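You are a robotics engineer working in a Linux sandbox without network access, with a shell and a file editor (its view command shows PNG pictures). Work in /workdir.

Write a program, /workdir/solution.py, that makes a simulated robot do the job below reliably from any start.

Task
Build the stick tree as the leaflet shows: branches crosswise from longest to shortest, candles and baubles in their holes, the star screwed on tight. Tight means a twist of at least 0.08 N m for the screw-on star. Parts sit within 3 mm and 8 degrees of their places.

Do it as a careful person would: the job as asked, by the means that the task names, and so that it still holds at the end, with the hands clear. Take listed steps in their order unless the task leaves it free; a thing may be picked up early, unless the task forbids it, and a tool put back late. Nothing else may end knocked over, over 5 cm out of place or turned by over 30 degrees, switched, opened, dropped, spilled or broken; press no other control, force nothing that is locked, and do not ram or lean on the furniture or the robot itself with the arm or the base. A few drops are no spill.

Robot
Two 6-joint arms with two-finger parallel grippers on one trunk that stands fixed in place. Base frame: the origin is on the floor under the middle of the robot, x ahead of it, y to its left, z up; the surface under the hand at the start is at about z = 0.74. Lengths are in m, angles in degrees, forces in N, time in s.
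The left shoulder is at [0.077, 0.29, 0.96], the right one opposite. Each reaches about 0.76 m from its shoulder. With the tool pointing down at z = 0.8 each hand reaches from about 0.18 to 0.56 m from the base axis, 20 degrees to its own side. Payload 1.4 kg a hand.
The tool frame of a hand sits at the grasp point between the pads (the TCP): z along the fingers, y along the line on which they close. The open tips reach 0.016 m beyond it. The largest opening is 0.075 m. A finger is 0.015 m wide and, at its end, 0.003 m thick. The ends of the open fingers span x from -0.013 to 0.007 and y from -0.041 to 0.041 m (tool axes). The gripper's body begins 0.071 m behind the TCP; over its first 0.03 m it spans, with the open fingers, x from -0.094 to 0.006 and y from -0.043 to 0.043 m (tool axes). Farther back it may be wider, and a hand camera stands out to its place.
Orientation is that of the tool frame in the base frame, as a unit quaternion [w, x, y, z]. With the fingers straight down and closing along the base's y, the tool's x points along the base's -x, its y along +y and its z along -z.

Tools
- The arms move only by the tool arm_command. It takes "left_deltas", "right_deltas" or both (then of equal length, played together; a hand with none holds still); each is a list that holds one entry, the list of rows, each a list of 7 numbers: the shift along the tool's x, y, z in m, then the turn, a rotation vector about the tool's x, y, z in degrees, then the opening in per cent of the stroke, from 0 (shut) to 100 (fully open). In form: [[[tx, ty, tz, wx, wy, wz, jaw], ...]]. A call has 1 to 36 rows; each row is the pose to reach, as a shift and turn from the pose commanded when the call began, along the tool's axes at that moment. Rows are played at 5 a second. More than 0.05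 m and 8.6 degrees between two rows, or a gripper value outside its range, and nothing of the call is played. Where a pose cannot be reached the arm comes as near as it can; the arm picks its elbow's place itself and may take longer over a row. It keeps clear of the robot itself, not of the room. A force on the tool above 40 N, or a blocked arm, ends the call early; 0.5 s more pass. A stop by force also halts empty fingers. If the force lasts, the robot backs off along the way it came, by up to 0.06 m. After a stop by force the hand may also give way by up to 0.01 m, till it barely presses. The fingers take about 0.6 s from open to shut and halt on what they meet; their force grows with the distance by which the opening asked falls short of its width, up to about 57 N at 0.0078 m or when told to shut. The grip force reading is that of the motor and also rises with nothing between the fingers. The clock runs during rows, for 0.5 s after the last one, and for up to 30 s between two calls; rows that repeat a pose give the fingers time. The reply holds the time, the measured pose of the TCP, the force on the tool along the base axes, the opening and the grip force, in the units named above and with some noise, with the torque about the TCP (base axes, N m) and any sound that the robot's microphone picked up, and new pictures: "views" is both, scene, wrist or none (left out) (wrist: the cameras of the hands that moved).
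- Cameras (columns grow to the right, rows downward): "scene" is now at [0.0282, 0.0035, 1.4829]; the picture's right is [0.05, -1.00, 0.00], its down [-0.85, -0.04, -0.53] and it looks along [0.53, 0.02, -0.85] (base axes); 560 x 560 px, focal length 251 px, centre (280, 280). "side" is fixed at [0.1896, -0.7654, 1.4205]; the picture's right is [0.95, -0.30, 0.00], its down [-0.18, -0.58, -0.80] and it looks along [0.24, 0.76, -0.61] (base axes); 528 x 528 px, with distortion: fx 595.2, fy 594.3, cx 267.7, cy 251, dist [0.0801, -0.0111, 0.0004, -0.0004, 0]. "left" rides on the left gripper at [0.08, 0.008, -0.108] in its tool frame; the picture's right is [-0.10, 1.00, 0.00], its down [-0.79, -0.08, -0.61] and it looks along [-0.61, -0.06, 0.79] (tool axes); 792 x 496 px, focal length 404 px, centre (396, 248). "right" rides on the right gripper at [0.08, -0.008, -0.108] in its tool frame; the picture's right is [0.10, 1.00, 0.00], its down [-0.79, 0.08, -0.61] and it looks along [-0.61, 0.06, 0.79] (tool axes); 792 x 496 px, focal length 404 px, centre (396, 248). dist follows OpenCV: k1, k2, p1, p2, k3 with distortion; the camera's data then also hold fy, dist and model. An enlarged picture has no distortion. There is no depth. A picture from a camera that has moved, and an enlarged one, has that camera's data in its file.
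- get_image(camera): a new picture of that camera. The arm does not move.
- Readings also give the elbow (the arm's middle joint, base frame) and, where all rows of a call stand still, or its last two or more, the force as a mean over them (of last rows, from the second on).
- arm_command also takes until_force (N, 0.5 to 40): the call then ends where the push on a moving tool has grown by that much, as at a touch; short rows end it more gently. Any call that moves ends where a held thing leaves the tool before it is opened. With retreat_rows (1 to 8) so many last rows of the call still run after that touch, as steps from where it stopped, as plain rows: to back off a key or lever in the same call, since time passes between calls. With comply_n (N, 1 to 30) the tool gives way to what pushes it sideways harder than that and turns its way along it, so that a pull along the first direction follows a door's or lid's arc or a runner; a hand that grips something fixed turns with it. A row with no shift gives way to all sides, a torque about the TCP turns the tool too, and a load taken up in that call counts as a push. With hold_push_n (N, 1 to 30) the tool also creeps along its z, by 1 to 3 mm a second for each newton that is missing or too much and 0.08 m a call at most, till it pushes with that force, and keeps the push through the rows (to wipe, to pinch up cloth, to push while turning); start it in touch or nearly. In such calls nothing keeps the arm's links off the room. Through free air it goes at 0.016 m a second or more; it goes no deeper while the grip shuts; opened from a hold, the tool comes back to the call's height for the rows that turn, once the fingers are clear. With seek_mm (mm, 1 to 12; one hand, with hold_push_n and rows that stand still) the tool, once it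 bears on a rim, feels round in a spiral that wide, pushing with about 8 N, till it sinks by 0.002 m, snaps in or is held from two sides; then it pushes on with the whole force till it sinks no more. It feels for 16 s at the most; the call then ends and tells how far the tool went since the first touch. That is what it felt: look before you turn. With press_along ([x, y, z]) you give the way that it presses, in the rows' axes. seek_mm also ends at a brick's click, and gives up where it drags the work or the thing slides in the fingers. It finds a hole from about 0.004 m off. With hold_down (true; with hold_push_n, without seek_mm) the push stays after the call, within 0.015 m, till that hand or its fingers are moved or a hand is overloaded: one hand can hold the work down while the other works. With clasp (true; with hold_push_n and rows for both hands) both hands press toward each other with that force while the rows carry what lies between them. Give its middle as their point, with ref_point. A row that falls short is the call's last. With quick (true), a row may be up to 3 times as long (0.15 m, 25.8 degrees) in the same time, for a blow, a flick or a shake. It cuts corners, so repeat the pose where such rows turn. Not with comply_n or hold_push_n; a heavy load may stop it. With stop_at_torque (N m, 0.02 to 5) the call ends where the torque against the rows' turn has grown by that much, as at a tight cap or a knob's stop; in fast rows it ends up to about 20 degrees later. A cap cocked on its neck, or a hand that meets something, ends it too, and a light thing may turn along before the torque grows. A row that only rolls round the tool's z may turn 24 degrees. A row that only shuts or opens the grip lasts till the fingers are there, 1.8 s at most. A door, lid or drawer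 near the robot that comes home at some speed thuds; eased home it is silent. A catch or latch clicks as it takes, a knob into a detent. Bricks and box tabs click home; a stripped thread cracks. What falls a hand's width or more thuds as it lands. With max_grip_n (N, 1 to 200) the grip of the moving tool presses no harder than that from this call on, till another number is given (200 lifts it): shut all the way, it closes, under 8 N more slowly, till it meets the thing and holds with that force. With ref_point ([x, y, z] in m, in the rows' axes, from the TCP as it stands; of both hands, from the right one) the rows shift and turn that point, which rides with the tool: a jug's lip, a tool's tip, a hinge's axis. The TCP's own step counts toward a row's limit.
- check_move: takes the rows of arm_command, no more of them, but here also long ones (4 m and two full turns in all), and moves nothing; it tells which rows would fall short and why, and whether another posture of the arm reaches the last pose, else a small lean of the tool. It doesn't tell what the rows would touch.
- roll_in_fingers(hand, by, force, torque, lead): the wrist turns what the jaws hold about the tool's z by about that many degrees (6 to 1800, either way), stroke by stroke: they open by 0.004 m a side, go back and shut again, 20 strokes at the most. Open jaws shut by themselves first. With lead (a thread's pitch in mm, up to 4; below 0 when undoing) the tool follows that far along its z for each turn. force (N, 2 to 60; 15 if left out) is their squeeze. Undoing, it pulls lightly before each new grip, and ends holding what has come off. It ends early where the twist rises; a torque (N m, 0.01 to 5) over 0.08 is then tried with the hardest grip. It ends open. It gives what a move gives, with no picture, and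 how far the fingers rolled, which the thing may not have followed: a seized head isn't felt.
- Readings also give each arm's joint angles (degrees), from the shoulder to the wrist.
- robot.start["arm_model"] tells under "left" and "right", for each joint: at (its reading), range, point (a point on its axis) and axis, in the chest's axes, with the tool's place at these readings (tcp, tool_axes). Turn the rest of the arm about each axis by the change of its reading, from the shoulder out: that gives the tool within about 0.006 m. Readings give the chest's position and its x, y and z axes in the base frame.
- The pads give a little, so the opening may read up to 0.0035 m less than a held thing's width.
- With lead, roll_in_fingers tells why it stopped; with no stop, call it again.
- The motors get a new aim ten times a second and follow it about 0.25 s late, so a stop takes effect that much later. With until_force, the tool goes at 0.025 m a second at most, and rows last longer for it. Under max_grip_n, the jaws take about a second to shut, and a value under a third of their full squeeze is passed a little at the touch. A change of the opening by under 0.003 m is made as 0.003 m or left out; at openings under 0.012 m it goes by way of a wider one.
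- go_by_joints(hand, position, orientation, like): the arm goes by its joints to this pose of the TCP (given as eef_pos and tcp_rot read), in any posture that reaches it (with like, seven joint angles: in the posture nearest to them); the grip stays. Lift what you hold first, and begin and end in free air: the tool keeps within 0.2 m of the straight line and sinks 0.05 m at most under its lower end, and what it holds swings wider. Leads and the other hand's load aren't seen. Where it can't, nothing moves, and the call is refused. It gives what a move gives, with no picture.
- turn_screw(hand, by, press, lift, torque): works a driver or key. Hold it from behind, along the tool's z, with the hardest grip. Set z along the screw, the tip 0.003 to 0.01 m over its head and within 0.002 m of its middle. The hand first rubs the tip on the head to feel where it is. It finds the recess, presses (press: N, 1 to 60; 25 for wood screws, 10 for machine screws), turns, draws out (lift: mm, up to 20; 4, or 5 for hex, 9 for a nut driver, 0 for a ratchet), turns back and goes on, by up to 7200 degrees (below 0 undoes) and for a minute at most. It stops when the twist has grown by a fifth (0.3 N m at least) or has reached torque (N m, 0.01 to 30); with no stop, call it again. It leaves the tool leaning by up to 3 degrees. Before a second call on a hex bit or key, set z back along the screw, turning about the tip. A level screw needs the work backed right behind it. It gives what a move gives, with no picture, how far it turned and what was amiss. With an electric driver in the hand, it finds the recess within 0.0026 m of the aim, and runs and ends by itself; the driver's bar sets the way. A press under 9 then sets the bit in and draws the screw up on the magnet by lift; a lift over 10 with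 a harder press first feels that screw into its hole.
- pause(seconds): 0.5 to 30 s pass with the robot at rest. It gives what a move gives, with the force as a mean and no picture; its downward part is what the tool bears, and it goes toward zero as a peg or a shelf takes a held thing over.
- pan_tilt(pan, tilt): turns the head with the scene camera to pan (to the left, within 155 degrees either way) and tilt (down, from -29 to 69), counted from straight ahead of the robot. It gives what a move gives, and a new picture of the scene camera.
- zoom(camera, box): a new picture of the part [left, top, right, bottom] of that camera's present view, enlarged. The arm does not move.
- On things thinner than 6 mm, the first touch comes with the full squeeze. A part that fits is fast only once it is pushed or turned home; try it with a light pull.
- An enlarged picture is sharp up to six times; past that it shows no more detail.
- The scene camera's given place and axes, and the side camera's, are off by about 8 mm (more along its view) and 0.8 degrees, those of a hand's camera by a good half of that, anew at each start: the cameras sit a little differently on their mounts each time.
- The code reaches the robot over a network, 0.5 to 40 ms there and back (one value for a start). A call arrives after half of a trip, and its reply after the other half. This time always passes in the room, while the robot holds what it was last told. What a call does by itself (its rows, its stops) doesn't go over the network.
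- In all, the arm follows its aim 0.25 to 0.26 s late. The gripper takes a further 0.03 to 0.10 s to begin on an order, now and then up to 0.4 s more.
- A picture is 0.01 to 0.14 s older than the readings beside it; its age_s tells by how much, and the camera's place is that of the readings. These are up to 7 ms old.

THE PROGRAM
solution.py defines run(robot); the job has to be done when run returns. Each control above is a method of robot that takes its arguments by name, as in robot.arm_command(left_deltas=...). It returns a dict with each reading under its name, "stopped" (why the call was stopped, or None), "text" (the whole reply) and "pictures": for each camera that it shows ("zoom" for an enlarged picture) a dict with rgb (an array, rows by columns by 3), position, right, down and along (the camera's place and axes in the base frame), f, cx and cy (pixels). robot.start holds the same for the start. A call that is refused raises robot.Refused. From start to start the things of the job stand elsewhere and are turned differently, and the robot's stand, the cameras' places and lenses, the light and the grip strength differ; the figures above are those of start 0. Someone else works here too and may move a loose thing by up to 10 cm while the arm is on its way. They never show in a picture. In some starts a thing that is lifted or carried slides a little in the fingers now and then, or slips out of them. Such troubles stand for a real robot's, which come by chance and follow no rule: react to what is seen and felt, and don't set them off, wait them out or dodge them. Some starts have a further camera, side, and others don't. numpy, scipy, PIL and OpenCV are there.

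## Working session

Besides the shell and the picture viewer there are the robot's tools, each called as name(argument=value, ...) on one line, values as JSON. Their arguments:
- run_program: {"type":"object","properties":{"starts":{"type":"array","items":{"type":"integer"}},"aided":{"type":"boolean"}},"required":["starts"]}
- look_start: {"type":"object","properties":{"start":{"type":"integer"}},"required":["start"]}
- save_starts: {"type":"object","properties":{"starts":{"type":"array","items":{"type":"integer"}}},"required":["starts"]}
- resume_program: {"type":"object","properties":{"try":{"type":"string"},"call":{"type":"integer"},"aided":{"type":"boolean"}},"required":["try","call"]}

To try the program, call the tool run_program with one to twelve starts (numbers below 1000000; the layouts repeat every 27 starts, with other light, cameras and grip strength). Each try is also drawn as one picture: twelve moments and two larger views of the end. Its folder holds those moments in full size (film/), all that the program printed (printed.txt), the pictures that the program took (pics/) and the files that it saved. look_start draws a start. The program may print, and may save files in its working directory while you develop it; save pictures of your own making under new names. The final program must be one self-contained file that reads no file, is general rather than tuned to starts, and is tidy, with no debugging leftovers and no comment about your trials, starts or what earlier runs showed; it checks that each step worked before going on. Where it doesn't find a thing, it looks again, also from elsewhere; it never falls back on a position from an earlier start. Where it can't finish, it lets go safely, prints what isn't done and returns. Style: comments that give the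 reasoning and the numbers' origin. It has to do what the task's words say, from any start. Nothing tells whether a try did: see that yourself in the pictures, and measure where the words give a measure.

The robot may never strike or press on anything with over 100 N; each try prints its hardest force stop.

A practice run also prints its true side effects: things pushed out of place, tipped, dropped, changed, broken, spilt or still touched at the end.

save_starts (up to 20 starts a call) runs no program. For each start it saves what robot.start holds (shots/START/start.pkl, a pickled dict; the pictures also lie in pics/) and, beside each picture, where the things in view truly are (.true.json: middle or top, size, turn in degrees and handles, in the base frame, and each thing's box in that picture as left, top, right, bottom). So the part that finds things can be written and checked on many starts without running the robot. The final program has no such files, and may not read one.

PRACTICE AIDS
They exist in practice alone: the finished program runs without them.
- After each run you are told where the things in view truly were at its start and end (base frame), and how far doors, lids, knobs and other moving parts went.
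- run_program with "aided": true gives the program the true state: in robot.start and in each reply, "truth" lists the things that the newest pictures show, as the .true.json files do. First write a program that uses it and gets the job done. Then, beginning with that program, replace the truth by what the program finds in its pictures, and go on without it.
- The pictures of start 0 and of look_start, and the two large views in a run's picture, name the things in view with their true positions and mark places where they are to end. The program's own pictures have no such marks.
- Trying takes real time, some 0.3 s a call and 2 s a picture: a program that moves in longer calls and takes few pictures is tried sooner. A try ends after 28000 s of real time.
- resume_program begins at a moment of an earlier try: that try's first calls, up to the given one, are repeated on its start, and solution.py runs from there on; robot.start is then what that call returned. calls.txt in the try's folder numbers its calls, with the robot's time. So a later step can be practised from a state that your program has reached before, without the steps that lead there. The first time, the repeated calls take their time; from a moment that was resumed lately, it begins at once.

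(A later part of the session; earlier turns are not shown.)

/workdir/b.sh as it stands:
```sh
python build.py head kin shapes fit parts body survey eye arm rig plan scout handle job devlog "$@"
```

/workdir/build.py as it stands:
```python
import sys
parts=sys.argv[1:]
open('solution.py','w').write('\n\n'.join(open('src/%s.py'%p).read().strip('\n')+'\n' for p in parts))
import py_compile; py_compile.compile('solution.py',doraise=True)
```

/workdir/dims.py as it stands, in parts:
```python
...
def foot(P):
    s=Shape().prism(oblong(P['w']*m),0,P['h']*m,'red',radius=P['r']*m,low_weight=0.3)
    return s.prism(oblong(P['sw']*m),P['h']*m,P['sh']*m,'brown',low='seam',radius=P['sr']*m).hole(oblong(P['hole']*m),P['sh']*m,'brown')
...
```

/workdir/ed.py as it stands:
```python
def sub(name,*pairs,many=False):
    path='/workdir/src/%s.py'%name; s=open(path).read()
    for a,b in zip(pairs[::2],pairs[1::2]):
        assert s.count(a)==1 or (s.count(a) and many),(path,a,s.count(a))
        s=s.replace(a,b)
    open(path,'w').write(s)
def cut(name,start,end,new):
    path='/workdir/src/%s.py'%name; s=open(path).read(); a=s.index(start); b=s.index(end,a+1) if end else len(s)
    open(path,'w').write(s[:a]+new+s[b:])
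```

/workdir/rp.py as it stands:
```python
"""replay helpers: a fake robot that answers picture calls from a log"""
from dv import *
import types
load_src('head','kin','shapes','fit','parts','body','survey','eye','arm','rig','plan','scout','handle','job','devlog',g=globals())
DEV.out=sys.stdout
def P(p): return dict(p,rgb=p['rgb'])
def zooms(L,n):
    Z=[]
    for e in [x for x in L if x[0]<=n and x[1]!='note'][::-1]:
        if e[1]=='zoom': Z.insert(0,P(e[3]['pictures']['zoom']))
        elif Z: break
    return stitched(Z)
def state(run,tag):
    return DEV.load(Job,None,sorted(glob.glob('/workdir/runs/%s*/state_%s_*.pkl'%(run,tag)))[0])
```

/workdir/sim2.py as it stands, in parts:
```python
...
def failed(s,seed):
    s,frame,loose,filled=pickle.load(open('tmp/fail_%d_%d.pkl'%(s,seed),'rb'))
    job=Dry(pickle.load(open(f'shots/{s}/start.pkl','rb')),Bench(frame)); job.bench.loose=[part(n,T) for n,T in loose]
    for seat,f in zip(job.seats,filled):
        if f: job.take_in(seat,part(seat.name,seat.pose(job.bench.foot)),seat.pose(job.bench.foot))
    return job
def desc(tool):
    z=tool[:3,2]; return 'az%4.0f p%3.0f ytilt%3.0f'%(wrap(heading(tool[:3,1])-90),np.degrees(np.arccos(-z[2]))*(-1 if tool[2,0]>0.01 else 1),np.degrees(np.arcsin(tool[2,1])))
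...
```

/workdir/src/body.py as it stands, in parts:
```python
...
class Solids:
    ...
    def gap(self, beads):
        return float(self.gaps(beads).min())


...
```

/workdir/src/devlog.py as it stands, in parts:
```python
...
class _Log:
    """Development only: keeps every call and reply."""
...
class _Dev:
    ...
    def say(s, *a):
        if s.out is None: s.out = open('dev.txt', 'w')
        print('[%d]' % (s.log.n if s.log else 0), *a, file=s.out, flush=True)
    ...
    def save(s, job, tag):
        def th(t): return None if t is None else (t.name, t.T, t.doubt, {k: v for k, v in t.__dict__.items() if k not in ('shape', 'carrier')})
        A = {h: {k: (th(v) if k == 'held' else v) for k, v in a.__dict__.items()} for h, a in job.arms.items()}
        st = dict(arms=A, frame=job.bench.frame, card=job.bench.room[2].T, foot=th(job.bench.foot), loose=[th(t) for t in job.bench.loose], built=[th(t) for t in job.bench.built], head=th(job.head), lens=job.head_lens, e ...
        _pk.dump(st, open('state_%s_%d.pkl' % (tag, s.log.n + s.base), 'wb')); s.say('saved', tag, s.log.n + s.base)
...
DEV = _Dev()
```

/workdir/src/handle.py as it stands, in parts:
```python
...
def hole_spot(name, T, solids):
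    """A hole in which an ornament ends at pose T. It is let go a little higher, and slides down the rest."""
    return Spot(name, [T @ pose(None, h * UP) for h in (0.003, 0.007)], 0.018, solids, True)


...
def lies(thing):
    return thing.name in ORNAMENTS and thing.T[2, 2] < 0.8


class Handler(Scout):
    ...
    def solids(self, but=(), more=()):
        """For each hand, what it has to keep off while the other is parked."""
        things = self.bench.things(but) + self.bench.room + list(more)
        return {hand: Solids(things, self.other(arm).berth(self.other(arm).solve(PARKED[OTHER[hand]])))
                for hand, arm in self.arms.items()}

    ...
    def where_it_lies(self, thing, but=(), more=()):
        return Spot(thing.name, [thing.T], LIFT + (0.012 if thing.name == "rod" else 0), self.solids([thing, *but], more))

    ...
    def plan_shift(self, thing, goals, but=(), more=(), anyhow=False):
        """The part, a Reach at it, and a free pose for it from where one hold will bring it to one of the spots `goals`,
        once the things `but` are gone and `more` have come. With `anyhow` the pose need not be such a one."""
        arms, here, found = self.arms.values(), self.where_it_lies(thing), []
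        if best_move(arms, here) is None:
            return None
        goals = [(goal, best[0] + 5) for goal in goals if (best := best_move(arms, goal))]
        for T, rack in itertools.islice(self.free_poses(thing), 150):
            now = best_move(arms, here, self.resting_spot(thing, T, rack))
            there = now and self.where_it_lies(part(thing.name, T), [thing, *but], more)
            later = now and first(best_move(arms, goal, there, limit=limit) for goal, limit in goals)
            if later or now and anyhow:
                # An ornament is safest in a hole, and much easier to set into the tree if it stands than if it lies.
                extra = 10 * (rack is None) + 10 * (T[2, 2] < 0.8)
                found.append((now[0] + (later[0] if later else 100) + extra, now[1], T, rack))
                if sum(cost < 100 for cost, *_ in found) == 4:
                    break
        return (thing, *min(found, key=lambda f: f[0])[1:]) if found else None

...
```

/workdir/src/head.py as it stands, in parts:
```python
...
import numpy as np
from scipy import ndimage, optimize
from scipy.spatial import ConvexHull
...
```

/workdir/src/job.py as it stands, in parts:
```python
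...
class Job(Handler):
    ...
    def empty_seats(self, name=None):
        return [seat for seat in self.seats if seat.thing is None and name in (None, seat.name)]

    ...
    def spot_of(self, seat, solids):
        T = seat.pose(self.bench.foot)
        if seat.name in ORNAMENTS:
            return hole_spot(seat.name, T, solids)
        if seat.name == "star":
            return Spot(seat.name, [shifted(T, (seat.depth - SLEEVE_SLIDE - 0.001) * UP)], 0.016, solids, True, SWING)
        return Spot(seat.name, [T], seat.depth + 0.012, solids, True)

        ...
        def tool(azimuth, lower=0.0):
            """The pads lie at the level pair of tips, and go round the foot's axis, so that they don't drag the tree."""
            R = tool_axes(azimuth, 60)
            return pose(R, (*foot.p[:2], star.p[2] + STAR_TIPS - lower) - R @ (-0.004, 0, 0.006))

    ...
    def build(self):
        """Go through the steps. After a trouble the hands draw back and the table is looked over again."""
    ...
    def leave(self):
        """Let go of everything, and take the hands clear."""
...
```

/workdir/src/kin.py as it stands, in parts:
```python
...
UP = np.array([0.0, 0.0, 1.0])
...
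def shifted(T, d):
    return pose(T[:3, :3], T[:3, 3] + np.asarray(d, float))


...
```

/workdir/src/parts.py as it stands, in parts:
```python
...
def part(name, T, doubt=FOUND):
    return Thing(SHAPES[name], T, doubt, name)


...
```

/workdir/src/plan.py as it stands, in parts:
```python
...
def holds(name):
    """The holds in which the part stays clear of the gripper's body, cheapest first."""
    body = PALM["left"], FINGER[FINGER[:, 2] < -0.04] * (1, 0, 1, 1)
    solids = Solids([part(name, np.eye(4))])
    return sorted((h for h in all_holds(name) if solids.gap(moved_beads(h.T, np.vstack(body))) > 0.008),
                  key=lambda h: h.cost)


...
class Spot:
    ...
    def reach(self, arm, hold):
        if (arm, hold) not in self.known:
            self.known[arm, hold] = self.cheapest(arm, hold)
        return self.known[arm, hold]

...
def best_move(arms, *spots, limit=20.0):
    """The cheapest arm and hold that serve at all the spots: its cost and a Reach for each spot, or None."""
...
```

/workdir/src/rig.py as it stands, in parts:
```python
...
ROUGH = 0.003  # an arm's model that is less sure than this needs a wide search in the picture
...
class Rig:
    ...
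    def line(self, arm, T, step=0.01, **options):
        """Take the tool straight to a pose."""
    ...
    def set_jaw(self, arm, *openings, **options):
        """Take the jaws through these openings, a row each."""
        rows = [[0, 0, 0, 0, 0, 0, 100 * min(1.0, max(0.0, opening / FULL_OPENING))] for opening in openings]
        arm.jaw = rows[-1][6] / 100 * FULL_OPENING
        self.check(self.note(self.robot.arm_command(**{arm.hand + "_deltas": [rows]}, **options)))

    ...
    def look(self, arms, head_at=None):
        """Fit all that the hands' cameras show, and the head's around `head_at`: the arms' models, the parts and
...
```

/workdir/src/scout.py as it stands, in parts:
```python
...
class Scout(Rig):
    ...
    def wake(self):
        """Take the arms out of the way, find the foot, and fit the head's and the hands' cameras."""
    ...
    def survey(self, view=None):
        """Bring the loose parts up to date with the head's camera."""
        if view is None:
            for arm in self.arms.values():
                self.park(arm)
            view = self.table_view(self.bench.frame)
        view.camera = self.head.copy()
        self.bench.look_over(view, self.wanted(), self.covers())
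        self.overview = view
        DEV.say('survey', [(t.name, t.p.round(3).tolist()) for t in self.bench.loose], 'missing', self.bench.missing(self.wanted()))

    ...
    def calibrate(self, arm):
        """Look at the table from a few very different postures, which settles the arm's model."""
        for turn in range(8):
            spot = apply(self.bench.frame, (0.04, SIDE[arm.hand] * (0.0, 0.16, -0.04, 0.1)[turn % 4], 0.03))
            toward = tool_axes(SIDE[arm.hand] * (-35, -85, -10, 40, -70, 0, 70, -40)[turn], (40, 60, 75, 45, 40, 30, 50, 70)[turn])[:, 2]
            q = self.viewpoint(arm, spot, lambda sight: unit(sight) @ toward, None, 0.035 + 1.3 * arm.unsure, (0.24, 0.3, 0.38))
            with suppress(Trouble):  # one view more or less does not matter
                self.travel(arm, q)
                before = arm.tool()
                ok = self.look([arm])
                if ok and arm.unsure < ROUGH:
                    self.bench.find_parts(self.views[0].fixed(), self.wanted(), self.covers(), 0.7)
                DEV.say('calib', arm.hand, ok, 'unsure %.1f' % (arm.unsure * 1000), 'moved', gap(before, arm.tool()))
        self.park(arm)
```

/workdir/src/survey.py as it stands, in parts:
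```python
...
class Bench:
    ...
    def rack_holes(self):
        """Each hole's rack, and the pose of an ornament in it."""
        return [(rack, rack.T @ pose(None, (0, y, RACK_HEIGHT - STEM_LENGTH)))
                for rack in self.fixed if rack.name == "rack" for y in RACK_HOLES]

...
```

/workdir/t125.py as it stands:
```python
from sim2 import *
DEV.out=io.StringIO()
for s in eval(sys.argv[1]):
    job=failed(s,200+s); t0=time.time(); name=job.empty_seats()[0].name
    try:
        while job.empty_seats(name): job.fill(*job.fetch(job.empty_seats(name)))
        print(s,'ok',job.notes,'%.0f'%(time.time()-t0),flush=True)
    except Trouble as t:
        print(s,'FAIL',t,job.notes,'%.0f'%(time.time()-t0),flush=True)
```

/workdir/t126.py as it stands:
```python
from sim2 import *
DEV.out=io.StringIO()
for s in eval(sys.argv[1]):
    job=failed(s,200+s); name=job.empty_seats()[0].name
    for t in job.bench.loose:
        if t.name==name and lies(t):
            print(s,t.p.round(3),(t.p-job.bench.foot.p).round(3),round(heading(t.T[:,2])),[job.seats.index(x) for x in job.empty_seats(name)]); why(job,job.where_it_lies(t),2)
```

```bash
cd /workdir; export OMP_NUM_THREADS=1; cat > t127.py <<'E'
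from sim2 import *
s=23
job=failed(s,200+s); name='candle'
print([(t.name,(t.p-job.bench.foot.p).round(3).tolist()) for t in job.bench.loose])
t=[t for t in job.bench.loose if t.name==name][0]
arms=job.arms.values()
goal=job.spot_of(job.seats[12],job.solids([t]))
print('goal',best_move(arms,goal)[0],[(a.hand[0],desc(h.T)[6:11]) for h in holds(name) for a in arms if goal.reach(a,h)])
for r,T in job.bench.rack_holes():
    sp=hole_spot(name,T,job.solids([t])); b=best_move(arms,goal,job.where_it_lies(part(name,T),[t]))
    print(T[:2,3].round(2),b and round(b[0],1),sorted({a.hand[0]+desc(h.T)[7:12] for h in holds(name) for a in arms if h.T[2,2]>-0.55 and sp.reach(a,h)}))
E
timeout 400 python t127.py | cut -c1-400
```

```text
[('bauble', [0.089, 0.38, 0.0]), ('bauble', [0.004, -0.374, 0.0]), ('star', [-0.131, -0.381, 0.008]), ('bauble', [0.157, -0.051, -0.009]), ('bauble', [0.123, -0.33, 0.002]), ('candle', [0.151, 0.218, -0.003])]
goal 1.598276618680635 [('l', ' p 40'), ('r', ' p 40'), ('l', ' p 50'), ('r', ' p 50'), ('r', ' p 56'), ('r', ' p 62'), ('l', ' p 40'), ('r', ' p 40'), ('l', ' p 15'), ('r', ' p 15'), ('l', ' p 30'), ('r', ' p 30'), ('l', ' p 50'), ('r', ' p 50'), ('r', ' p 70'), ('l', ' p 56'), ('r', ' p 56'), ('r', ' p 62'), ('l', ' p 15'), ('r', ' p 15'), ('l', ' p  0'), ('r', ' p  0'), ('r', ' p 80'), ('r', ' 
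[0.47 0.22] 5.2 ['lp 62 ', 'rp 62 ', 'rp 70 ']
[0.47 0.27] 5.2 ['lp 62 ']
[0.47 0.33] 5.2 ['lp 62 ']
[0.47 0.38] 5.2 ['lp 62 ', 'lp 70 ']
[ 0.47 -0.28] 2.8 []
[ 0.47 -0.23] 2.4 ['lp 62 ', 'rp 62 ', 'rp 70 ']
[ 0.47 -0.17] 2.4 ['lp 62 ', 'rp 62 ']
[ 0.47 -0.12] 2.4 ['lp 62 ', 'rp 62 ']
```

```bash
cd /workdir; export OMP_NUM_THREADS=1; python - <<'E'
from ed import *
sub('handle','''(goal, best[0] + 5) for goal''','''(goal, best[0] + (11 if lies(thing) and thing.name == "candle" else 5)) for goal''')
E
(timeout 500 python t125.py "(21,1)" > tmp/o1.txt &) ; timeout 500 python t125.py "(23,)"; sleep 30; cat tmp/o1.txt;  python t126.py "(8,24)" | cut -c1-170
```

```text
23 ok ['mv:candle'] 16
21 ok ['mv:candle', 'mv:candle'] 25
1 ok ['mv:candle'] 7
24 [0.29  0.207 0.744] [-0.159  0.157 -0.005] -165 [16]
   right az 171 p 18 ytilt-10 room 12 hc 2.8 rank 0 [-12.   1.  21.] g/need 0.82 at0 gap 0.0012 [  3. -12.  14.] [0.276 0.213 0.748] [ 65.  61.  38. -28.  17. 106.]
   right az 170 p 15 ytilt-15 room 3 hc 2.1 rank 0 [-11.   1.  24.] g/need 0.04 at1 gap 0.0002 [-83.  33. -70.] [0.18  0.151 0.864] [ 71.  58.  19. -54.   3.  99.]
```

```bash
cd /workdir; export OMP_NUM_THREADS=1; python - <<'E'
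from ed import *
sub('scout','''        self.overview = view
''','','''                before = arm.tool()
                ok = self.look([arm])
                if ok and arm.unsure < ROUGH:''','''                if self.look([arm]) and arm.unsure < ROUGH:''',''' ok, 'unsure %.1f' % (arm.unsure * 1000), 'moved', gap(before, arm.tool()))''',''' 'unsure %.1f' % (arm.unsure * 1000))''')
sub('head','ndimage, optimize','ndimage')
E
cat > src/xa.py <<'E'
def run(robot, kind=None):
    robot = DEV.log = _Log(robot)
    job = (kind or Job)(robot)
    try:
        try:
            job.wake()
            DEV.save(job, 'awake')
            job.build()
            print('DONE')
        except (Trouble, robot.Refused) as trouble:
            print('FAILED', trouble, 18 - len(job.empty_seats()))
        job.leave()
        DEV.save(job, 'end')
    except Exception:
        import traceback
        DEV.say(traceback.format_exc()); print('CRASH', traceback.format_exc()[-90:])
E
cat > src/xd.py <<'E'
class Clumsy(Job):
    """dev only: lets one ornament fall, to practise the recovery"""
    count = None
    def pick(s, thing, reach):
        Job.pick(s, thing, reach)
        if s.count is None:
            s.count = Counter(); r = np.random.default_rng(int(abs(s.robot.start['left_eef_pos'][0] * 1e4) + abs(s.robot.start['right_eef_pos'][1] * 1e6) + s.robot.start['pictures']['scene']['f'] * 10))
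            s.what = (('candle', 'candle', 'bauble')[r.integers(3)], int(r.integers(1, 5))); s.aside = r.uniform(-1, 1, 3) * (0.03, 0.03, 0) * (r.random() < 0.7)
        s.count[thing.name] += 1
        if (thing.name, s.count[thing.name]) == s.what:
            DEV.say('INJECT', s.what, s.aside); arm = reach.arm
            s.line(arm, shifted(arm.tool(), s.aside * (thing.name == 'candle') + 0.005 * UP), 0.007)
            s.set_jaw(arm, 0.03, 0.03, 0.03, 0.03, 0, 0, 0, 0)
_run = run
def run(robot): _run(robot, Clumsy)
E
sh b.sh xa xd; python undef.py
grep -n "optimize" src/*.py | head -3
```

```text
unused local rate in fit
unused local points in fit
unused local most in undecided
unused local yaw in branch_guesses
unused local lengths in branch_guesses
unused local rolls in branch_guesses
unused local p in guesses
unused local fingers in fit_mount
unused local guess in promise
unused local view in find_camera
unused local things in solids
unused local carried in watch
unused local best in plan_shift
unused local names in outlook
unused local goal in plan_move
unused local move in plan_move
unused local attempt in thread_on
unused local tool in fill
unused local doubt in twists
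unused globals ['branch_shape', 'palm_beads']
unused methods []
```

run_program(starts=[79,80,82,84,86,87,88,91,92,99,101,104], aided=true)

```text
start 79: the program ran to its end; ended at 1410 s after 689 calls; force stops 0; side effects: none; picture: runs/032_start79/film.png
truly, at the start (base frame, m): square trunk rod middle [0.624, 0.025, 0.855], turned -90.0 degrees; tree branch middle [0.499, 0.212, 0.759], turned -90.0 degrees; tree branch middle [0.559, -0.312, 0.759], turned -90.0 degrees; tree branch middle [0.439, -0.312, 0.759], turned -90.0 degrees; tree branch middle [0.569, 0.328, 0.759], turned -92.0 degrees; tree branch middle [0.369, 0.096, 0.759], turned -133.0 degrees; tree branch middle [0.347, -0.178, 0.759], turned -94.0 degrees; tree branch middle [0.379, -0.312, 0.759], turned -90.0 degrees; tree branch middle [0.395, 0.241, 0.759], turned 142.0 degrees; wooden candle middle [0.622, 0.115, 0.783], turned -90.0 degrees; wooden candle middle [0.622, -0.215, 0.783], turned -90.0 degrees; wooden candle middle [0.622, 0.17, 0.783], turned -90.0 degrees; wooden candle middle [0.622, -0.27, 0.783], turned -90.0 degrees; wooden bauble middle [0.416, -0.015, 0.764], turned 171.0 degrees; wooden bauble middle [0.487, -0.334, 0.764], turned 12.0 degrees; wooden bauble middle [0.51, 0.058, 0.764], turned -82.0 degrees
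truly, at the end (base frame, m): square trunk rod middle [0.498, -0.05, 0.875], turned -90.0 degrees; tree branch middle [0.499, -0.051, 0.819], turned -91.0 degrees; tree branch middle [0.498, -0.05, 0.839], turned -1.0 degrees; tree branch middle [0.498, -0.05, 0.859], turned -91.0 degrees; tree branch middle [0.497, -0.05, 0.879], turned 180.0 degrees; tree branch middle [0.497, -0.05, 0.899], turned -90.0 degrees; tree branch middle [0.497, -0.05, 0.919], turned 180.0 degrees; tree branch middle [0.497, -0.05, 0.939], turned 90.0 degrees; tree branch middle [0.496, -0.051, 0.959], turned 180.0 degrees; wooden candle middle [0.501, 0.063, 0.848], turned -160.0 degrees; wooden candle middle [0.614, -0.186, 0.781], turned -90.0 degrees; wooden candle middle [0.397, -0.049, 0.868], turned -82.0 degrees; wooden candle middle [0.6, -0.051, 0.868], turned -171.0 degrees; wooden bauble middle [0.416, -0.015, 0.764], turned 171.0 degrees; wooden bauble middle [0.487, -0.334, 0.764], turned 12.0 degrees; wooden bauble middle [0.622, 0.28, 0.766], turned -46.0 degrees
FAILED there is no way to take the candle 12

start 80: the program ran to its end; ended at 2166 s after 1127 calls; force stops 0; side effects: none; picture: runs/032_start80/film.png
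truly, at the start (base frame, m): square trunk rod middle [0.574, 0.025, 0.855], turned -90.0 degrees; tree branch middle [0.449, 0.212, 0.759], turned -90.0 degrees; tree branch middle [0.509, -0.312, 0.759], turned -90.0 degrees; tree branch middle [0.389, -0.312, 0.759], turned -90.0 degrees; tree branch middle [0.509, 0.212, 0.759], turned -90.0 degrees; tree branch middle [0.284, 0.18, 0.759], turned 88.0 degrees; tree branch middle [0.449, -0.312, 0.759], turned -90.0 degrees; tree branch middle [0.317, -0.375, 0.759], turned 127.0 degrees; tree branch middle [0.329, 0.021, 0.759], turned 15.0 degrees; wooden candle middle [0.572, 0.115, 0.783], turned -90.0 degrees; wooden candle middle [0.572, -0.215, 0.783], turned -90.0 degrees; wooden candle middle [0.572, 0.17, 0.783], turned -90.0 degrees; wooden candle middle [0.572, -0.27, 0.783], turned -90.0 degrees; wooden bauble middle [0.314, 0.302, 0.764], turned 116.0 degrees; wooden bauble middle [0.474, -0.165, 0.764], turned -169.0 degrees; wooden bauble middle [0.589, 0.263, 0.766], turned -104.0 degrees
truly, at the end (base frame, m): square trunk rod middle [0.449, -0.049, 0.875], turned -94.0 degrees; tree branch middle [0.449, -0.049, 0.819], turned -91.0 degrees; tree branch middle [0.449, -0.049, 0.839], turned -1.0 degrees; tree branch middle [0.449, -0.049, 0.859], turned -91.0 degrees; tree branch middle [0.449, -0.049, 0.879], turned -1.0 degrees; tree branch middle [0.449, -0.049, 0.899], turned 88.0 degrees; tree branch middle [0.449, -0.049, 0.919], turned 178.0 degrees; tree branch middle [0.449, -0.049, 0.939], turned -92.0 degrees; tree branch middle [0.449, -0.049, 0.959], turned -2.0 degrees; wooden candle middle [0.446, -0.163, 0.848], turned -15.0 degrees; wooden candle middle [0.451, 0.065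, 0.848], turned -14.0 degrees; wooden candle middle [0.347, -0.047, 0.868], turned -83.0 degrees; wooden candle middle [0.55, -0.051, 0.868], turned -1.0 degrees; wooden bauble middle [0.397, -0.048, 0.931], turned 36.0 degrees; wooden bauble middle [0.446, -0.113, 0.911], turned -83.0 degrees; wooden bauble middle [0.451, 0.015, 0.911], turned -89.0 degrees
DONE

start 82: the program ran to its end; ended at 1394 s after 758 calls; force stops 0; side effects: none; picture: runs/032_start82/film.png
truly, at the start (base frame, m): square trunk rod middle [0.574, 0.075, 0.855], turned -90.0 degrees; tree branch middle [0.443, 0.39, 0.759], turned -3.0 degrees; tree branch middle [0.509, -0.262, 0.759], turned -90.0 degrees; tree branch middle [0.417, -0.302, 0.759], turned -110.0 degrees; tree branch middle [0.509, 0.262, 0.759], turned -90.0 degrees; tree branch middle [0.318, 0.266, 0.759], turned 100.0 degrees; tree branch middle [0.286, -0.019, 0.759], turned -122.0 degrees; tree branch middle [0.309, -0.202, 0.759], turned -104.0 degrees; tree branch middle [0.402, 0.208, 0.759], turned 94.0 degrees; wooden candle middle [0.572, 0.165, 0.783], turned -90.0 degrees; wooden candle middle [0.572, -0.165, 0.783], turned -90.0 degrees; wooden candle middle [0.572, 0.22, 0.783], turned -90.0 degrees; wooden candle middle [0.572, -0.22, 0.783], turned -90.0 degrees; wooden bauble middle [0.448, 0.231, 0.764], turned -134.0 degrees; wooden bauble middle [0.572, -0.275, 0.766], turned -90.0 degrees; wooden bauble middle [0.349, 0.152, 0.764], turned 174.0 degrees
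truly, at the end (base frame, m): square trunk rod middle [0.478, 0.014, 0.875], turned -111.0 degrees; tree branch middle [0.478, 0.014, 0.819], turned -112.0 degrees; tree branch middle [0.478, 0.014, 0.839], turned 157.0 degrees; tree branch middle [0.478, 0.014, 0.859], turned -113.0 degrees; tree branch middle [0.479, 0.014, 0.879], turned -23.0 degrees; tree branch middle [0.479, 0.014, 0.899], turned 69.0 degrees; tree branch middle [0.479, 0.014, 0.919], turned 158.0 degrees; tree branch middle [0.48, 0.014, 0.939], turned -112.0 degrees; tree branch middle [0.48, 0.014, 0.959], turned 158.0 degrees; wooden candle middle [0.52, 0.12, 0.848], turned 173.0 degrees; wooden candle middle [0.572, -0.025, 0.868], turned -38.0 degrees; wooden candle middle [0.384, 0.053, 0.868], turned -92.0 degrees; wooden candle middle [0.436, -0.092, 0.848], turned -36.0 degrees; wooden bauble middle [0.527, -0.005, 0.931], turned 170.0 degrees; wooden bauble middle [0.456, -0.046, 0.911], turned -13.0 degrees; wooden bauble middle [0.432, 0.033, 0.931], turned 106.0 degrees
FAILED there is no way to take the bauble 16

start 84: the program ran to its end; ended at 952 s after 538 calls; force stops 0; side effects: none; picture: runs/032_start84/film.png
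truly, at the start (base frame, m): square trunk rod middle [0.574, 0.125, 0.855], turned -90.0 degrees; tree branch middle [0.449, 0.312, 0.759], turned -90.0 degrees; tree branch middle [0.476, -0.27, 0.759], turned 80.0 degrees; tree branch middle [0.389, -0.212, 0.759], turned -90.0 degrees; tree branch middle [0.519, 0.404, 0.759], turned -97.0 degrees; tree branch middle [0.301, 0.335, 0.759], turned 115.0 degrees; tree branch middle [0.304, -0.165, 0.759], turned -37.0 degrees; tree branch middle [0.331, 0.007, 0.759], turned -89.0 degrees; tree branch middle [0.259, 0.031, 0.75], turned 83.0 degrees; wooden candle middle [0.572, 0.215, 0.783], turned -90.0 degrees; wooden candle middle [0.572, -0.115, 0.783], turned -90.0 degrees; wooden candle middle [0.572, 0.27, 0.783], turned -90.0 degrees; wooden candle middle [0.572, -0.17, 0.783], turned -90.0 degrees; wooden bauble middle [0.531, 0.149, 0.764], turned -29.0 degrees; wooden bauble middle [0.613, -0.279, 0.755], turned 123.0 degrees; wooden bauble middle [0.515, 0.276, 0.764], turned -42.0 degrees
truly, at the end (base frame, m): square trunk rod middle [0.448, 0.05, 0.875], turned -90.0 degrees; tree branch middle [0.448, 0.049, 0.819], turned 90.0 degrees; tree branch middle [0.448, 0.049, 0.839], turned 0.0 degrees; tree branch middle [0.448, 0.049, 0.859], turned -90.0 degrees; tree branch middle [0.448, 0.049, 0.879], turned 180.0 degrees; tree branch middle [0.448, 0.049, 0.899], turned 89.0 degrees; tree branch middle [0.448, 0.05, 0.919], turned 0.0 degrees; tree branch middle [0.448, 0.049, 0.939], turned -90.0 degrees; tree branch middle [0.447, 0.049, 0.959], turned 0.0 degrees; wooden candle middle [0.347, 0.05, 0.868], turned -75.0 degrees; wooden candle middle [0.448, 0.163, 0.848], turned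 -173.0 degrees; wooden candle middle [0.55, 0.05, 0.868], turned -179.0 degrees; wooden candle middle [0.607, -0.088, 0.746], turned 174.0 degrees; wooden bauble middle [0.531, 0.149, 0.764], turned -29.0 degrees; wooden bauble middle [0.613, -0.279, 0.755], turned 123.0 degrees; wooden bauble middle [0.515, 0.276, 0.764], turned -42.0 degrees
FAILED there is no way to take the candle 12

start 86: the program ran to its end; ended at 1774 s after 983 calls; force stops 0; side effects: none; picture: runs/032_start86/film.png
truly, at the start (base frame, m): square trunk rod middle [0.524, 0.125, 0.855], turned -90.0 degrees; tree branch middle [0.399, 0.312, 0.759], turned -90.0 degrees; tree branch middle [0.459, -0.212, 0.759], turned -90.0 degrees; tree branch middle [0.339, -0.212, 0.759], turned -90.0 degrees; tree branch middle [0.459, 0.279, 0.759], turned 91.0 degrees; tree branch middle [0.334, 0.344, 0.759], turned -83.0 degrees; tree branch middle [0.399, -0.212, 0.759], turned -90.0 degrees; tree branch middle [0.257, -0.153, 0.759], turned -72.0 degrees; tree branch middle [0.267, 0.111, 0.759], turned -177.0 degrees; wooden candle middle [0.522, 0.215, 0.783], turned -90.0 degrees; wooden candle middle [0.522, -0.115, 0.783], turned -90.0 degrees; wooden candle middle [0.522, 0.27, 0.783], turned -90.0 degrees; wooden candle middle [0.522, -0.17, 0.783], turned -90.0 degrees; wooden bauble middle [0.499, 0.073, 0.764], turned 15.0 degrees; wooden bauble middle [0.482, -0.061, 0.764], turned -119.0 degrees; wooden bauble middle [0.357, 0.144, 0.764], turned -157.0 degrees
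truly, at the end (base frame, m): square trunk rod middle [0.399, 0.05, 0.875], turned -94.0 degrees; tree branch middle [0.399, 0.05, 0.819], turned 89.0 degrees; tree branch middle [0.399, 0.05, 0.839], turned 178.0 degrees; tree branch middle [0.399, 0.05, 0.859], turned -92.0 degrees; tree branch middle [0.399, 0.05, 0.879], turned 178.0 degrees; tree branch middle [0.399, 0.05, 0.899], turned 87.0 degrees; tree branch middle [0.399, 0.05, 0.919], turned 177.0 degrees; tree branch middle [0.399, 0.05, 0.939], turned -93.0 degrees; tree branch middle [0.399, 0.05, 0.959], turned 177.0 degrees; wooden candle middle [0.5, 0.047, 0.868], turned -171.0 degrees; wooden candle middle [0.4, 0.164, 0.848], turned 177.0 degrees; wooden candle middle [0.297, 0.054, 0.868], turned -102.0 degrees; wooden candle middle [0.397, -0.064, 0.848], turned -16.0 degrees; wooden bauble middle [0.396, -0.014, 0.911], turned 38.0 degrees; wooden bauble middle [0.348, 0.053, 0.931], turned 160.0 degrees; wooden bauble middle [0.402, 0.114, 0.911], turned -179.0 degrees
DONE

start 87: the program ran to its end; ended at 1802 s after 1015 calls; force stops 0; side effects: none; picture: runs/032_start87/film.png
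truly, at the start (base frame, m): square trunk rod middle [0.524, -0.025, 0.855], turned -90.0 degrees; tree branch middle [0.399, 0.162, 0.759], turned -90.0 degrees; tree branch middle [0.444, -0.344, 0.759], turned -71.0 degrees; tree branch middle [0.339, -0.362, 0.759], turned -90.0 degrees; tree branch middle [0.459, 0.162, 0.759], turned -90.0 degrees; tree branch middle [0.238, 0.077, 0.759], turned 71.0 degrees; tree branch middle [0.266, -0.176, 0.759], turned -151.0 degrees; tree branch middle [0.24, -0.293, 0.759], turned -92.0 degrees; tree branch middle [0.339, 0.108, 0.759], turned 127.0 degrees; wooden candle middle [0.522, 0.065, 0.783], turned -90.0 degrees; wooden candle middle [0.522, -0.265, 0.783], turned -90.0 degrees; wooden candle middle [0.522, 0.12, 0.783], turned -90.0 degrees; wooden candle middle [0.522, -0.32, 0.783], turned -90.0 degrees; wooden bauble middle [0.519, 0.023, 0.764], turned -93.0 degrees; wooden bauble middle [0.23, -0.401, 0.764], turned -76.0 degrees; wooden bauble middle [0.316, 0.185, 0.764], turned -148.0 degrees
truly, at the end (base frame, m): square trunk rod middle [0.401, -0.1, 0.875], turned -94.0 degrees; tree branch middle [0.401, -0.1, 0.819], turned -92.0 degrees; tree branch middle [0.401, -0.1, 0.839], turned -2.0 degrees; tree branch middle [0.401, -0.1, 0.859], turned 87.0 degrees; tree branch middle [0.401, -0.101, 0.879], turned 177.0 degrees; tree branch middle [0.401, -0.101, 0.899], turned 87.0 degrees; tree branch middle [0.401, -0.101, 0.919], turned 177.0 degrees; tree branch middle [0.401, -0.101, 0.939], turned -93.0 degrees; tree branch middle [0.401, -0.101, 0.959], turned 177.0 degrees; wooden candle middle [0.398, -0.214, 0.848], turned 1.0 degrees; wooden candle middle [0.299, -0.097, 0.868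], turned -88.0 degrees; wooden candle middle [0.404, 0.014, 0.848], turned -168.0 degrees; wooden candle middle [0.502, -0.104, 0.868], turned -7.0 degrees; wooden bauble middle [0.405, -0.037, 0.911], turned -131.0 degrees; wooden bauble middle [0.398, -0.164, 0.911], turned 105.0 degrees; wooden bauble middle [0.452, -0.103, 0.931], turned -138.0 degrees
DONE

start 88: the program ran to its end; ended at 1743 s after 919 calls; force stops 0; side effects: none; picture: runs/032_start88/film.png
truly, at the start (base frame, m): square trunk rod middle [0.524, 0.025, 0.855], turned -90.0 degrees; tree branch middle [0.399, 0.212, 0.759], turned -90.0 degrees; tree branch middle [0.459, -0.312, 0.759], turned -90.0 degrees; tree branch middle [0.277, -0.38, 0.759], turned -102.0 degrees; tree branch middle [0.459, 0.212, 0.759], turned -90.0 degrees; tree branch middle [0.241, 0.206, 0.759], turned 88.0 degrees; tree branch middle [0.399, -0.312, 0.759], turned -90.0 degrees; tree branch middle [0.273, -0.209, 0.759], turned 68.0 degrees; tree branch middle [0.339, 0.212, 0.759], turned -90.0 degrees; wooden candle middle [0.522, 0.115, 0.783], turned -90.0 degrees; wooden candle middle [0.522, -0.215, 0.783], turned -90.0 degrees; wooden candle middle [0.522, 0.17, 0.783], turned -90.0 degrees; wooden candle middle [0.522, -0.27, 0.783], turned -90.0 degrees; wooden bauble middle [0.361, 0.04, 0.764], turned 155.0 degrees; wooden bauble middle [0.502, -0.153, 0.764], turned 42.0 degrees; wooden bauble middle [0.357, 0.344, 0.764], turned -112.0 degrees
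truly, at the end (base frame, m): square trunk rod middle [0.4, -0.049, 0.875], turned -94.0 degrees; tree branch middle [0.4, -0.049, 0.819], turned -92.0 degrees; tree branch middle [0.4, -0.049, 0.839], turned 179.0 degrees; tree branch middle [0.4, -0.049, 0.859], turned 88.0 degrees; tree branch middle [0.4, -0.05, 0.879], turned -2.0 degrees; tree branch middle [0.4, -0.05, 0.899], turned 88.0 degrees; tree branch middle [0.4, -0.05, 0.919], turned 178.0 degrees; tree branch middle [0.4, -0.05, 0.939], turned 88.0 degrees; tree branch middle [0.4, -0.05, 0.959], turned 178.0 degrees; wooden candle middle [0.396, -0.163, 0.848], turned 8.0 degrees; wooden candle middle [0.298, -0.048, 0.868], turned -102.0 degrees; wooden candle middle [0.404, 0.065, 0.848], turned -164.0 degrees; wooden candle middle [0.501, -0.051, 0.868], turned -74.0 degrees; wooden bauble middle [0.398, -0.113, 0.911], turned -167.0 degrees; wooden bauble middle [0.452, -0.051, 0.931], turned 39.0 degrees; wooden bauble middle [0.402, 0.015, 0.911], turned 180.0 degrees
DONE

start 91: the program ran to its end; ended at 1103 s after 568 calls; force stops 0; side effects: none; picture: runs/032_start91/film.png
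truly, at the start (base frame, m): square trunk rod middle [0.524, 0.125, 0.855], turned -90.0 degrees; tree branch middle [0.399, 0.312, 0.759], turned -90.0 degrees; tree branch middle [0.459, -0.212, 0.759], turned -90.0 degrees; tree branch middle [0.339, -0.212, 0.759], turned -90.0 degrees; tree branch middle [0.463, 0.229, 0.759], turned 88.0 degrees; tree branch middle [0.246, 0.218, 0.759], turned -59.0 degrees; tree branch middle [0.22, -0.203, 0.755], turned 90.0 degrees; tree branch middle [0.215, -0.049, 0.756], turned -76.0 degrees; tree branch middle [0.339, 0.312, 0.759], turned -90.0 degrees; wooden candle middle [0.522, 0.215, 0.783], turned -90.0 degrees; wooden candle middle [0.522, -0.115, 0.783], turned -90.0 degrees; wooden candle middle [0.522, 0.27, 0.783], turned -90.0 degrees; wooden candle middle [0.522, -0.17, 0.783], turned -90.0 degrees; wooden bauble middle [0.539, 0.079, 0.764], turned 60.0 degrees; wooden bauble middle [0.398, -0.209, 0.764], turned -13.0 degrees; wooden bauble middle [0.271, 0.388, 0.764], turned -62.0 degrees
truly, at the end (base frame, m): square trunk rod middle [0.397, 0.049, 0.875], turned -90.0 degrees; tree branch middle [0.399, 0.049, 0.819], turned 90.0 degrees; tree branch middle [0.398, 0.05, 0.839], turned 179.0 degrees; tree branch middle [0.398, 0.049, 0.859], turned -91.0 degrees; tree branch middle [0.397, 0.049, 0.879], turned 179.0 degrees; tree branch middle [0.397, 0.049, 0.899], turned -90.0 degrees; tree branch middle [0.397, 0.049, 0.919], turned 0.0 degrees; tree branch middle [0.396, 0.05, 0.939], turned -90.0 degrees; tree branch middle [0.396, 0.049, 0.959], turned 180.0 degrees; wooden candle middle [0.5, 0.048, 0.868], turned -159.0 degrees; wooden candle middle [0.399, 0.163, 0.848], turned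 180.0 degrees; wooden candle middle [0.297, 0.051, 0.868], turned -104.0 degrees; wooden candle middle [0.546, -0.171, 0.781], turned -90.0 degrees; wooden bauble middle [0.539, 0.079, 0.764], turned 60.0 degrees; wooden bauble middle [0.398, -0.209, 0.764], turned -13.0 degrees; wooden bauble middle [0.271, 0.388, 0.764], turned -62.0 degrees
FAILED the candle is not to be seen 12

start 92: the program ran to its end; ended at 1781 s after 1046 calls; force stops 0; side effects: none; picture: runs/032_start92/film.png
truly, at the start (base frame, m): square trunk rod middle [0.524, 0.025, 0.855], turned -90.0 degrees; tree branch middle [0.399, 0.212, 0.759], turned -90.0 degrees; tree branch middle [0.489, -0.147, 0.759], turned -6.0 degrees; tree branch middle [0.253, -0.111, 0.759], turned 87.0 degrees; tree branch middle [0.459, 0.212, 0.759], turned -90.0 degrees; tree branch middle [0.324, 0.232, 0.759], turned -64.0 degrees; tree branch middle [0.355, -0.35, 0.759], turned 73.0 degrees; tree branch middle [0.224, -0.348, 0.758], turned 53.0 degrees; tree branch middle [0.255, 0.086, 0.759], turned 150.0 degrees; wooden candle middle [0.522, 0.115, 0.783], turned -90.0 degrees; wooden candle middle [0.522, -0.215, 0.783], turned -90.0 degrees; wooden candle middle [0.522, 0.17, 0.783], turned -90.0 degrees; wooden candle middle [0.522, -0.27, 0.783], turned -90.0 degrees; wooden bauble middle [0.447, 0.347, 0.764], turned -16.0 degrees; wooden bauble middle [0.546, -0.345, 0.764], turned -70.0 degrees; wooden bauble middle [0.509, 0.362, 0.755], turned 81.0 degrees
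truly, at the end (base frame, m): square trunk rod middle [0.401, -0.049, 0.875], turned -93.0 degrees; tree branch middle [0.4, -0.049, 0.819], turned -91.0 degrees; tree branch middle [0.4, -0.049, 0.839], turned -1.0 degrees; tree branch middle [0.401, -0.049, 0.859], turned 89.0 degrees; tree branch middle [0.401, -0.049, 0.879], turned -1.0 degrees; tree branch middle [0.401, -0.049, 0.899], turned -92.0 degrees; tree branch middle [0.401, -0.049, 0.919], turned -2.0 degrees; tree branch middle [0.401, -0.049, 0.939], turned -92.0 degrees; tree branch middle [0.401, -0.049, 0.959], turned -2.0 degrees; wooden candle middle [0.398, -0.164, 0.848], turned -8.0 degrees; wooden candle middle [0.502, -0.051, 0.868], turned -16.0 degrees; wooden candle middle [0.402, 0.065, 0.848], turned -158.0 degrees; wooden candle middle [0.299, -0.048, 0.868], turned -79.0 degrees; wooden bauble middle [0.403, 0.014, 0.911], turned -104.0 degrees; wooden bauble middle [0.35, -0.048, 0.931], turned -78.0 degrees; wooden bauble middle [0.399, -0.114, 0.911], turned 74.0 degrees
DONE

start 99: the program ran to its end; ended at 1105 s after 595 calls; force stops 0; side effects: none; picture: runs/032_start99/film.png
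truly, at the start (base frame, m): square trunk rod middle [0.624, 0.025, 0.855], turned -90.0 degrees; tree branch middle [0.499, 0.212, 0.759], turned -90.0 degrees; tree branch middle [0.559, -0.312, 0.759], turned -90.0 degrees; tree branch middle [0.439, -0.312, 0.759], turned -90.0 degrees; tree branch middle [0.559, 0.212, 0.759], turned -90.0 degrees; tree branch middle [0.36, 0.05, 0.759], turned 131.0 degrees; tree branch middle [0.331, -0.172, 0.759], turned 123.0 degrees; tree branch middle [0.346, -0.295, 0.759], turned 7.0 degrees; tree branch middle [0.388, 0.176, 0.759], turned -57.0 degrees; wooden candle middle [0.622, 0.115, 0.783], turned -90.0 degrees; wooden candle middle [0.622, -0.215, 0.783], turned -90.0 degrees; wooden candle middle [0.622, 0.17, 0.783], turned -90.0 degrees; wooden candle middle [0.622, -0.27, 0.783], turned -90.0 degrees; wooden bauble middle [0.45, 0.085, 0.764], turned -122.0 degrees; wooden bauble middle [0.611, -0.18, 0.764], turned 83.0 degrees; wooden bauble middle [0.418, 0.322, 0.764], turned 50.0 degrees
truly, at the end (base frame, m): square trunk rod middle [0.496, -0.051, 0.875], turned -90.0 degrees; tree branch middle [0.498, -0.051, 0.819], turned -90.0 degrees; tree branch middle [0.497, -0.051, 0.839], turned 0.0 degrees; tree branch middle [0.497, -0.051, 0.859], turned 90.0 degrees; tree branch middle [0.496, -0.051, 0.879], turned 0.0 degrees; tree branch middle [0.496, -0.051, 0.899], turned 90.0 degrees; tree branch middle [0.496, -0.051, 0.919], turned 180.0 degrees; tree branch middle [0.495, -0.051, 0.939], turned -90.0 degrees; tree branch middle [0.495, -0.051, 0.959], turned 0.0 degrees; wooden candle middle [0.498, 0.063, 0.848], turned -163.0 degrees; wooden candle middle [0.657, -0.251, 0.747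], turned 4.0 degrees; wooden candle middle [0.395, -0.05, 0.868], turned -86.0 degrees; wooden candle middle [0.599, -0.051, 0.868], turned -169.0 degrees; wooden bauble middle [0.45, 0.085, 0.764], turned -122.0 degrees; wooden bauble middle [0.572, -0.11, 0.757], turned 8.0 degrees; wooden bauble middle [0.418, 0.322, 0.764], turned 50.0 degrees
FAILED the candle is not to be seen 12

start 101: the program ran to its end; ended at 1968 s after 1105 calls; force stops 0; side effects: none; picture: runs/032_start101/film.png
truly, at the start (base frame, m): square trunk rod middle [0.524, 0.125, 0.855], turned -90.0 degrees; tree branch middle [0.214, 0.287, 0.756], turned -95.0 degrees; tree branch middle [0.201, -0.221, 0.75], turned 88.0 degrees; tree branch middle [0.339, -0.212, 0.759], turned -90.0 degrees; tree branch middle [0.459, 0.312, 0.759], turned -90.0 degrees; tree branch middle [0.287, 0.329, 0.759], turned 96.0 degrees; tree branch middle [0.45, -0.275, 0.759], turned -91.0 degrees; tree branch middle [0.442, -0.117, 0.759], turned -143.0 degrees; tree branch middle [0.39, 0.394, 0.759], turned -134.0 degrees; wooden candle middle [0.522, 0.215, 0.783], turned -90.0 degrees; wooden candle middle [0.522, -0.115, 0.783], turned -90.0 degrees; wooden candle middle [0.522, 0.27, 0.783], turned -90.0 degrees; wooden candle middle [0.522, -0.17, 0.783], turned -90.0 degrees; wooden bauble middle [0.36, 0.159, 0.764], turned -84.0 degrees; wooden bauble middle [0.444, -0.181, 0.764], turned -88.0 degrees; wooden bauble middle [0.356, 0.308, 0.764], turned 77.0 degrees
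truly, at the end (base frame, m): square trunk rod middle [0.399, 0.052, 0.875], turned -94.0 degrees; tree branch middle [0.399, 0.052, 0.819], turned 88.0 degrees; tree branch middle [0.399, 0.052, 0.839], turned 178.0 degrees; tree branch middle [0.399, 0.052, 0.859], turned -92.0 degrees; tree branch middle [0.399, 0.052, 0.879], turned -3.0 degrees; tree branch middle [0.399, 0.052, 0.899], turned 89.0 degrees; tree branch middle [0.399, 0.052, 0.919], turned 178.0 degrees; tree branch middle [0.399, 0.052, 0.939], turned -92.0 degrees; tree branch middle [0.399, 0.052, 0.959], turned 178.0 degrees; wooden candle middle [0.298, 0.055, 0.868], turned -81.0 degrees; wooden candle middle [0.402, 0.166, 0.848], turned -179.0 degrees; wooden candle middle [0.5, 0.048, 0.868], turned -179.0 degrees; wooden candle middle [0.396, -0.063, 0.848], turned -66.0 degrees; wooden bauble middle [0.398, -0.012, 0.911], turned -47.0 degrees; wooden bauble middle [0.348, 0.053, 0.931], turned -105.0 degrees; wooden bauble middle [0.451, 0.05, 0.931], turned 56.0 degrees
DONE

start 104: the program ran to its end; ended at 1312 s after 665 calls; force stops 0; side effects: none; picture: runs/032_start104/film.png
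truly, at the start (base frame, m): square trunk rod middle [0.474, 0.125, 0.855], turned -90.0 degrees; tree branch middle [0.349, 0.312, 0.759], turned -90.0 degrees; tree branch middle [0.409, -0.212, 0.759], turned -90.0 degrees; tree branch middle [0.24, 0.026, 0.759], turned -91.0 degrees; tree branch middle [0.409, 0.312, 0.759], turned -90.0 degrees; tree branch middle [0.236, 0.24, 0.759], turned -1.0 degrees; tree branch middle [0.349, -0.212, 0.759], turned -90.0 degrees; tree branch middle [0.214, -0.244, 0.759], turned 95.0 degrees; tree branch middle [0.272, 0.374, 0.759], turned -154.0 degrees; wooden candle middle [0.472, 0.215, 0.783], turned -90.0 degrees; wooden candle middle [0.472, -0.115, 0.783], turned -90.0 degrees; wooden candle middle [0.472, 0.27, 0.783], turned -90.0 degrees; wooden candle middle [0.472, -0.17, 0.783], turned -90.0 degrees; wooden bauble middle [0.36, 0.156, 0.764], turned -77.0 degrees; wooden bauble middle [0.174, -0.148, 0.755], turned -135.0 degrees; wooden bauble middle [0.438, 0.43, 0.764], turned -167.0 degrees
truly, at the end (base frame, m): square trunk rod middle [0.348, 0.05, 0.875], turned -91.0 degrees; tree branch middle [0.349, 0.05, 0.819], turned -90.0 degrees; tree branch middle [0.349, 0.05, 0.839], turned -1.0 degrees; tree branch middle [0.349, 0.05, 0.859], turned -91.0 degrees; tree branch middle [0.349, 0.05, 0.879], turned 179.0 degrees; tree branch middle [0.348, 0.05, 0.899], turned 88.0 degrees; tree branch middle [0.348, 0.05, 0.919], turned 178.0 degrees; tree branch middle [0.348, 0.05, 0.939], turned 88.0 degrees; tree branch middle [0.348, 0.05, 0.959], turned 178.0 degrees; wooden candle middle [0.247, 0.052, 0.868], turned -82.0 degrees; wooden candle middle [0.348, -0.064, 0.848], turned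 -29.0 degrees; wooden candle middle [0.45, 0.048, 0.868], turned -108.0 degrees; wooden candle middle [0.35, 0.164, 0.848], turned -115.0 degrees; wooden bauble middle [0.346, -0.014, 0.911], turned -48.0 degrees; wooden bauble middle [0.174, -0.148, 0.755], turned -135.0 degrees; wooden bauble middle [0.399, 0.048, 0.931], turned 101.0 degrees
FAILED there is no way to take the bauble 16
```

```bash
cd /workdir
grep -H -E "TROUBLE|INJECT" runs/032_*/dev.txt | sed 's/runs.032_start//; s/.dev.txt//' | awk '{k=$1; sub(/:.*/,"",k); m=$0; sub(/^[^ ]* /,"",m); if (k m != last) print substr($0,1,90); last=k m}'
```

```text
101:[107] TROUBLE the fingers missed the branch 1
101:[595] INJECT ('candle', 4) [ 0.0142  0.0177 -0.    ]
101:[619] TROUBLE the candle or the branch 1 is not where it should be
104:[582] INJECT ('bauble', 4) [-0.0035  0.0144  0.    ]
104:[584] TROUBLE the bauble slipped out of the fingers
104:[613] TROUBLE there is no way to take the bauble
79:[441] INJECT ('candle', 3) [-0.0078  0.0275 -0.    ]
79:[443] TROUBLE the candle slipped out of the fingers
79:[549] TROUBLE there is no way to take the candle
79:[571] TROUBLE the candle is not to be seen
79:[601] TROUBLE the candle is not where it was
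79:[623] TROUBLE there is no way to take the candle
79:[637] TROUBLE the candle is not to be seen
79:[663] TROUBLE there is no way to take the candle
80:[418] INJECT ('candle', 2) [-0.0007  0.0132  0.    ]
80:[420] TROUBLE the candle slipped out of the fingers
80:[518] TROUBLE a straight way is out of the right arm's reach
80:[767] TROUBLE the bauble lies otherwise than it seemed
82:[377] INJECT ('candle', 2) [ 0. -0.  0.]
82:[379] TROUBLE the candle slipped out of the fingers
82:[590] TROUBLE the bauble lies otherwise than it seemed
82:[650] TROUBLE the bauble sits badly in the fingers
82:[667] TROUBLE the bauble slipped out of the fingers
82:[704] TROUBLE the fingers missed the bauble
82:[714] TROUBLE there is no way to take the bauble
84:[228] TROUBLE the branch 4 slipped out of the fingers
84:[486] INJECT ('candle', 4) [0.0276 0.0255 0.    ]
84:[488] TROUBLE the candle slipped out of the fingers
84:[493] TROUBLE there is no way to take the candle
86:[548] INJECT ('bauble', 3) [-0.0187  0.0238  0.    ]
86:[550] TROUBLE the bauble slipped out of the fingers
87:[448] INJECT ('candle', 3) [ 0.  0. -0.]
87:[450] TROUBLE the candle slipped out of the fingers
87:[646] TROUBLE the bauble sits badly in the fingers
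88:[453] INJECT ('bauble', 1) [-0.0215 -0.0127  0.    ]
88:[455] TROUBLE the bauble slipped out of the fingers
88:[624] TROUBLE stopped in row 25 (right hand): the arm was blocked (arm near the robot's
91:[52] TROUBLE the star is not where it was
91:[259] TROUBLE an arm fell short
91:[422] TROUBLE the candle is not where it was
91:[492] INJECT ('candle', 4) [ 0.0249 -0.0008  0.    ]
91:[494] TROUBLE the candle slipped out of the fingers
91:[499] TROUBLE there is no way to take the candle
91:[542] TROUBLE the candle is not to be seen
91:[556] TROUBLE there is no way to take the candle
91:[568] TROUBLE the candle is not to be seen
92:[458] INJECT ('candle', 4) [ 0.  0. -0.]
92:[460] TROUBLE the candle slipped out of the fingers
99:[53] TROUBLE the rod is not where it was
99:[404] INJECT ('candle', 3) [ 0.0283 -0.0037 -0.    ]
99:[406] TROUBLE the candle slipped out of the fingers
99:[413] TROUBLE the candle is not where it was
99:[519] TROUBLE there is no way to take the candle
99:[571] TROUBLE the candle is not where it was
99:[595] TROUBLE the candle is not to be seen
```

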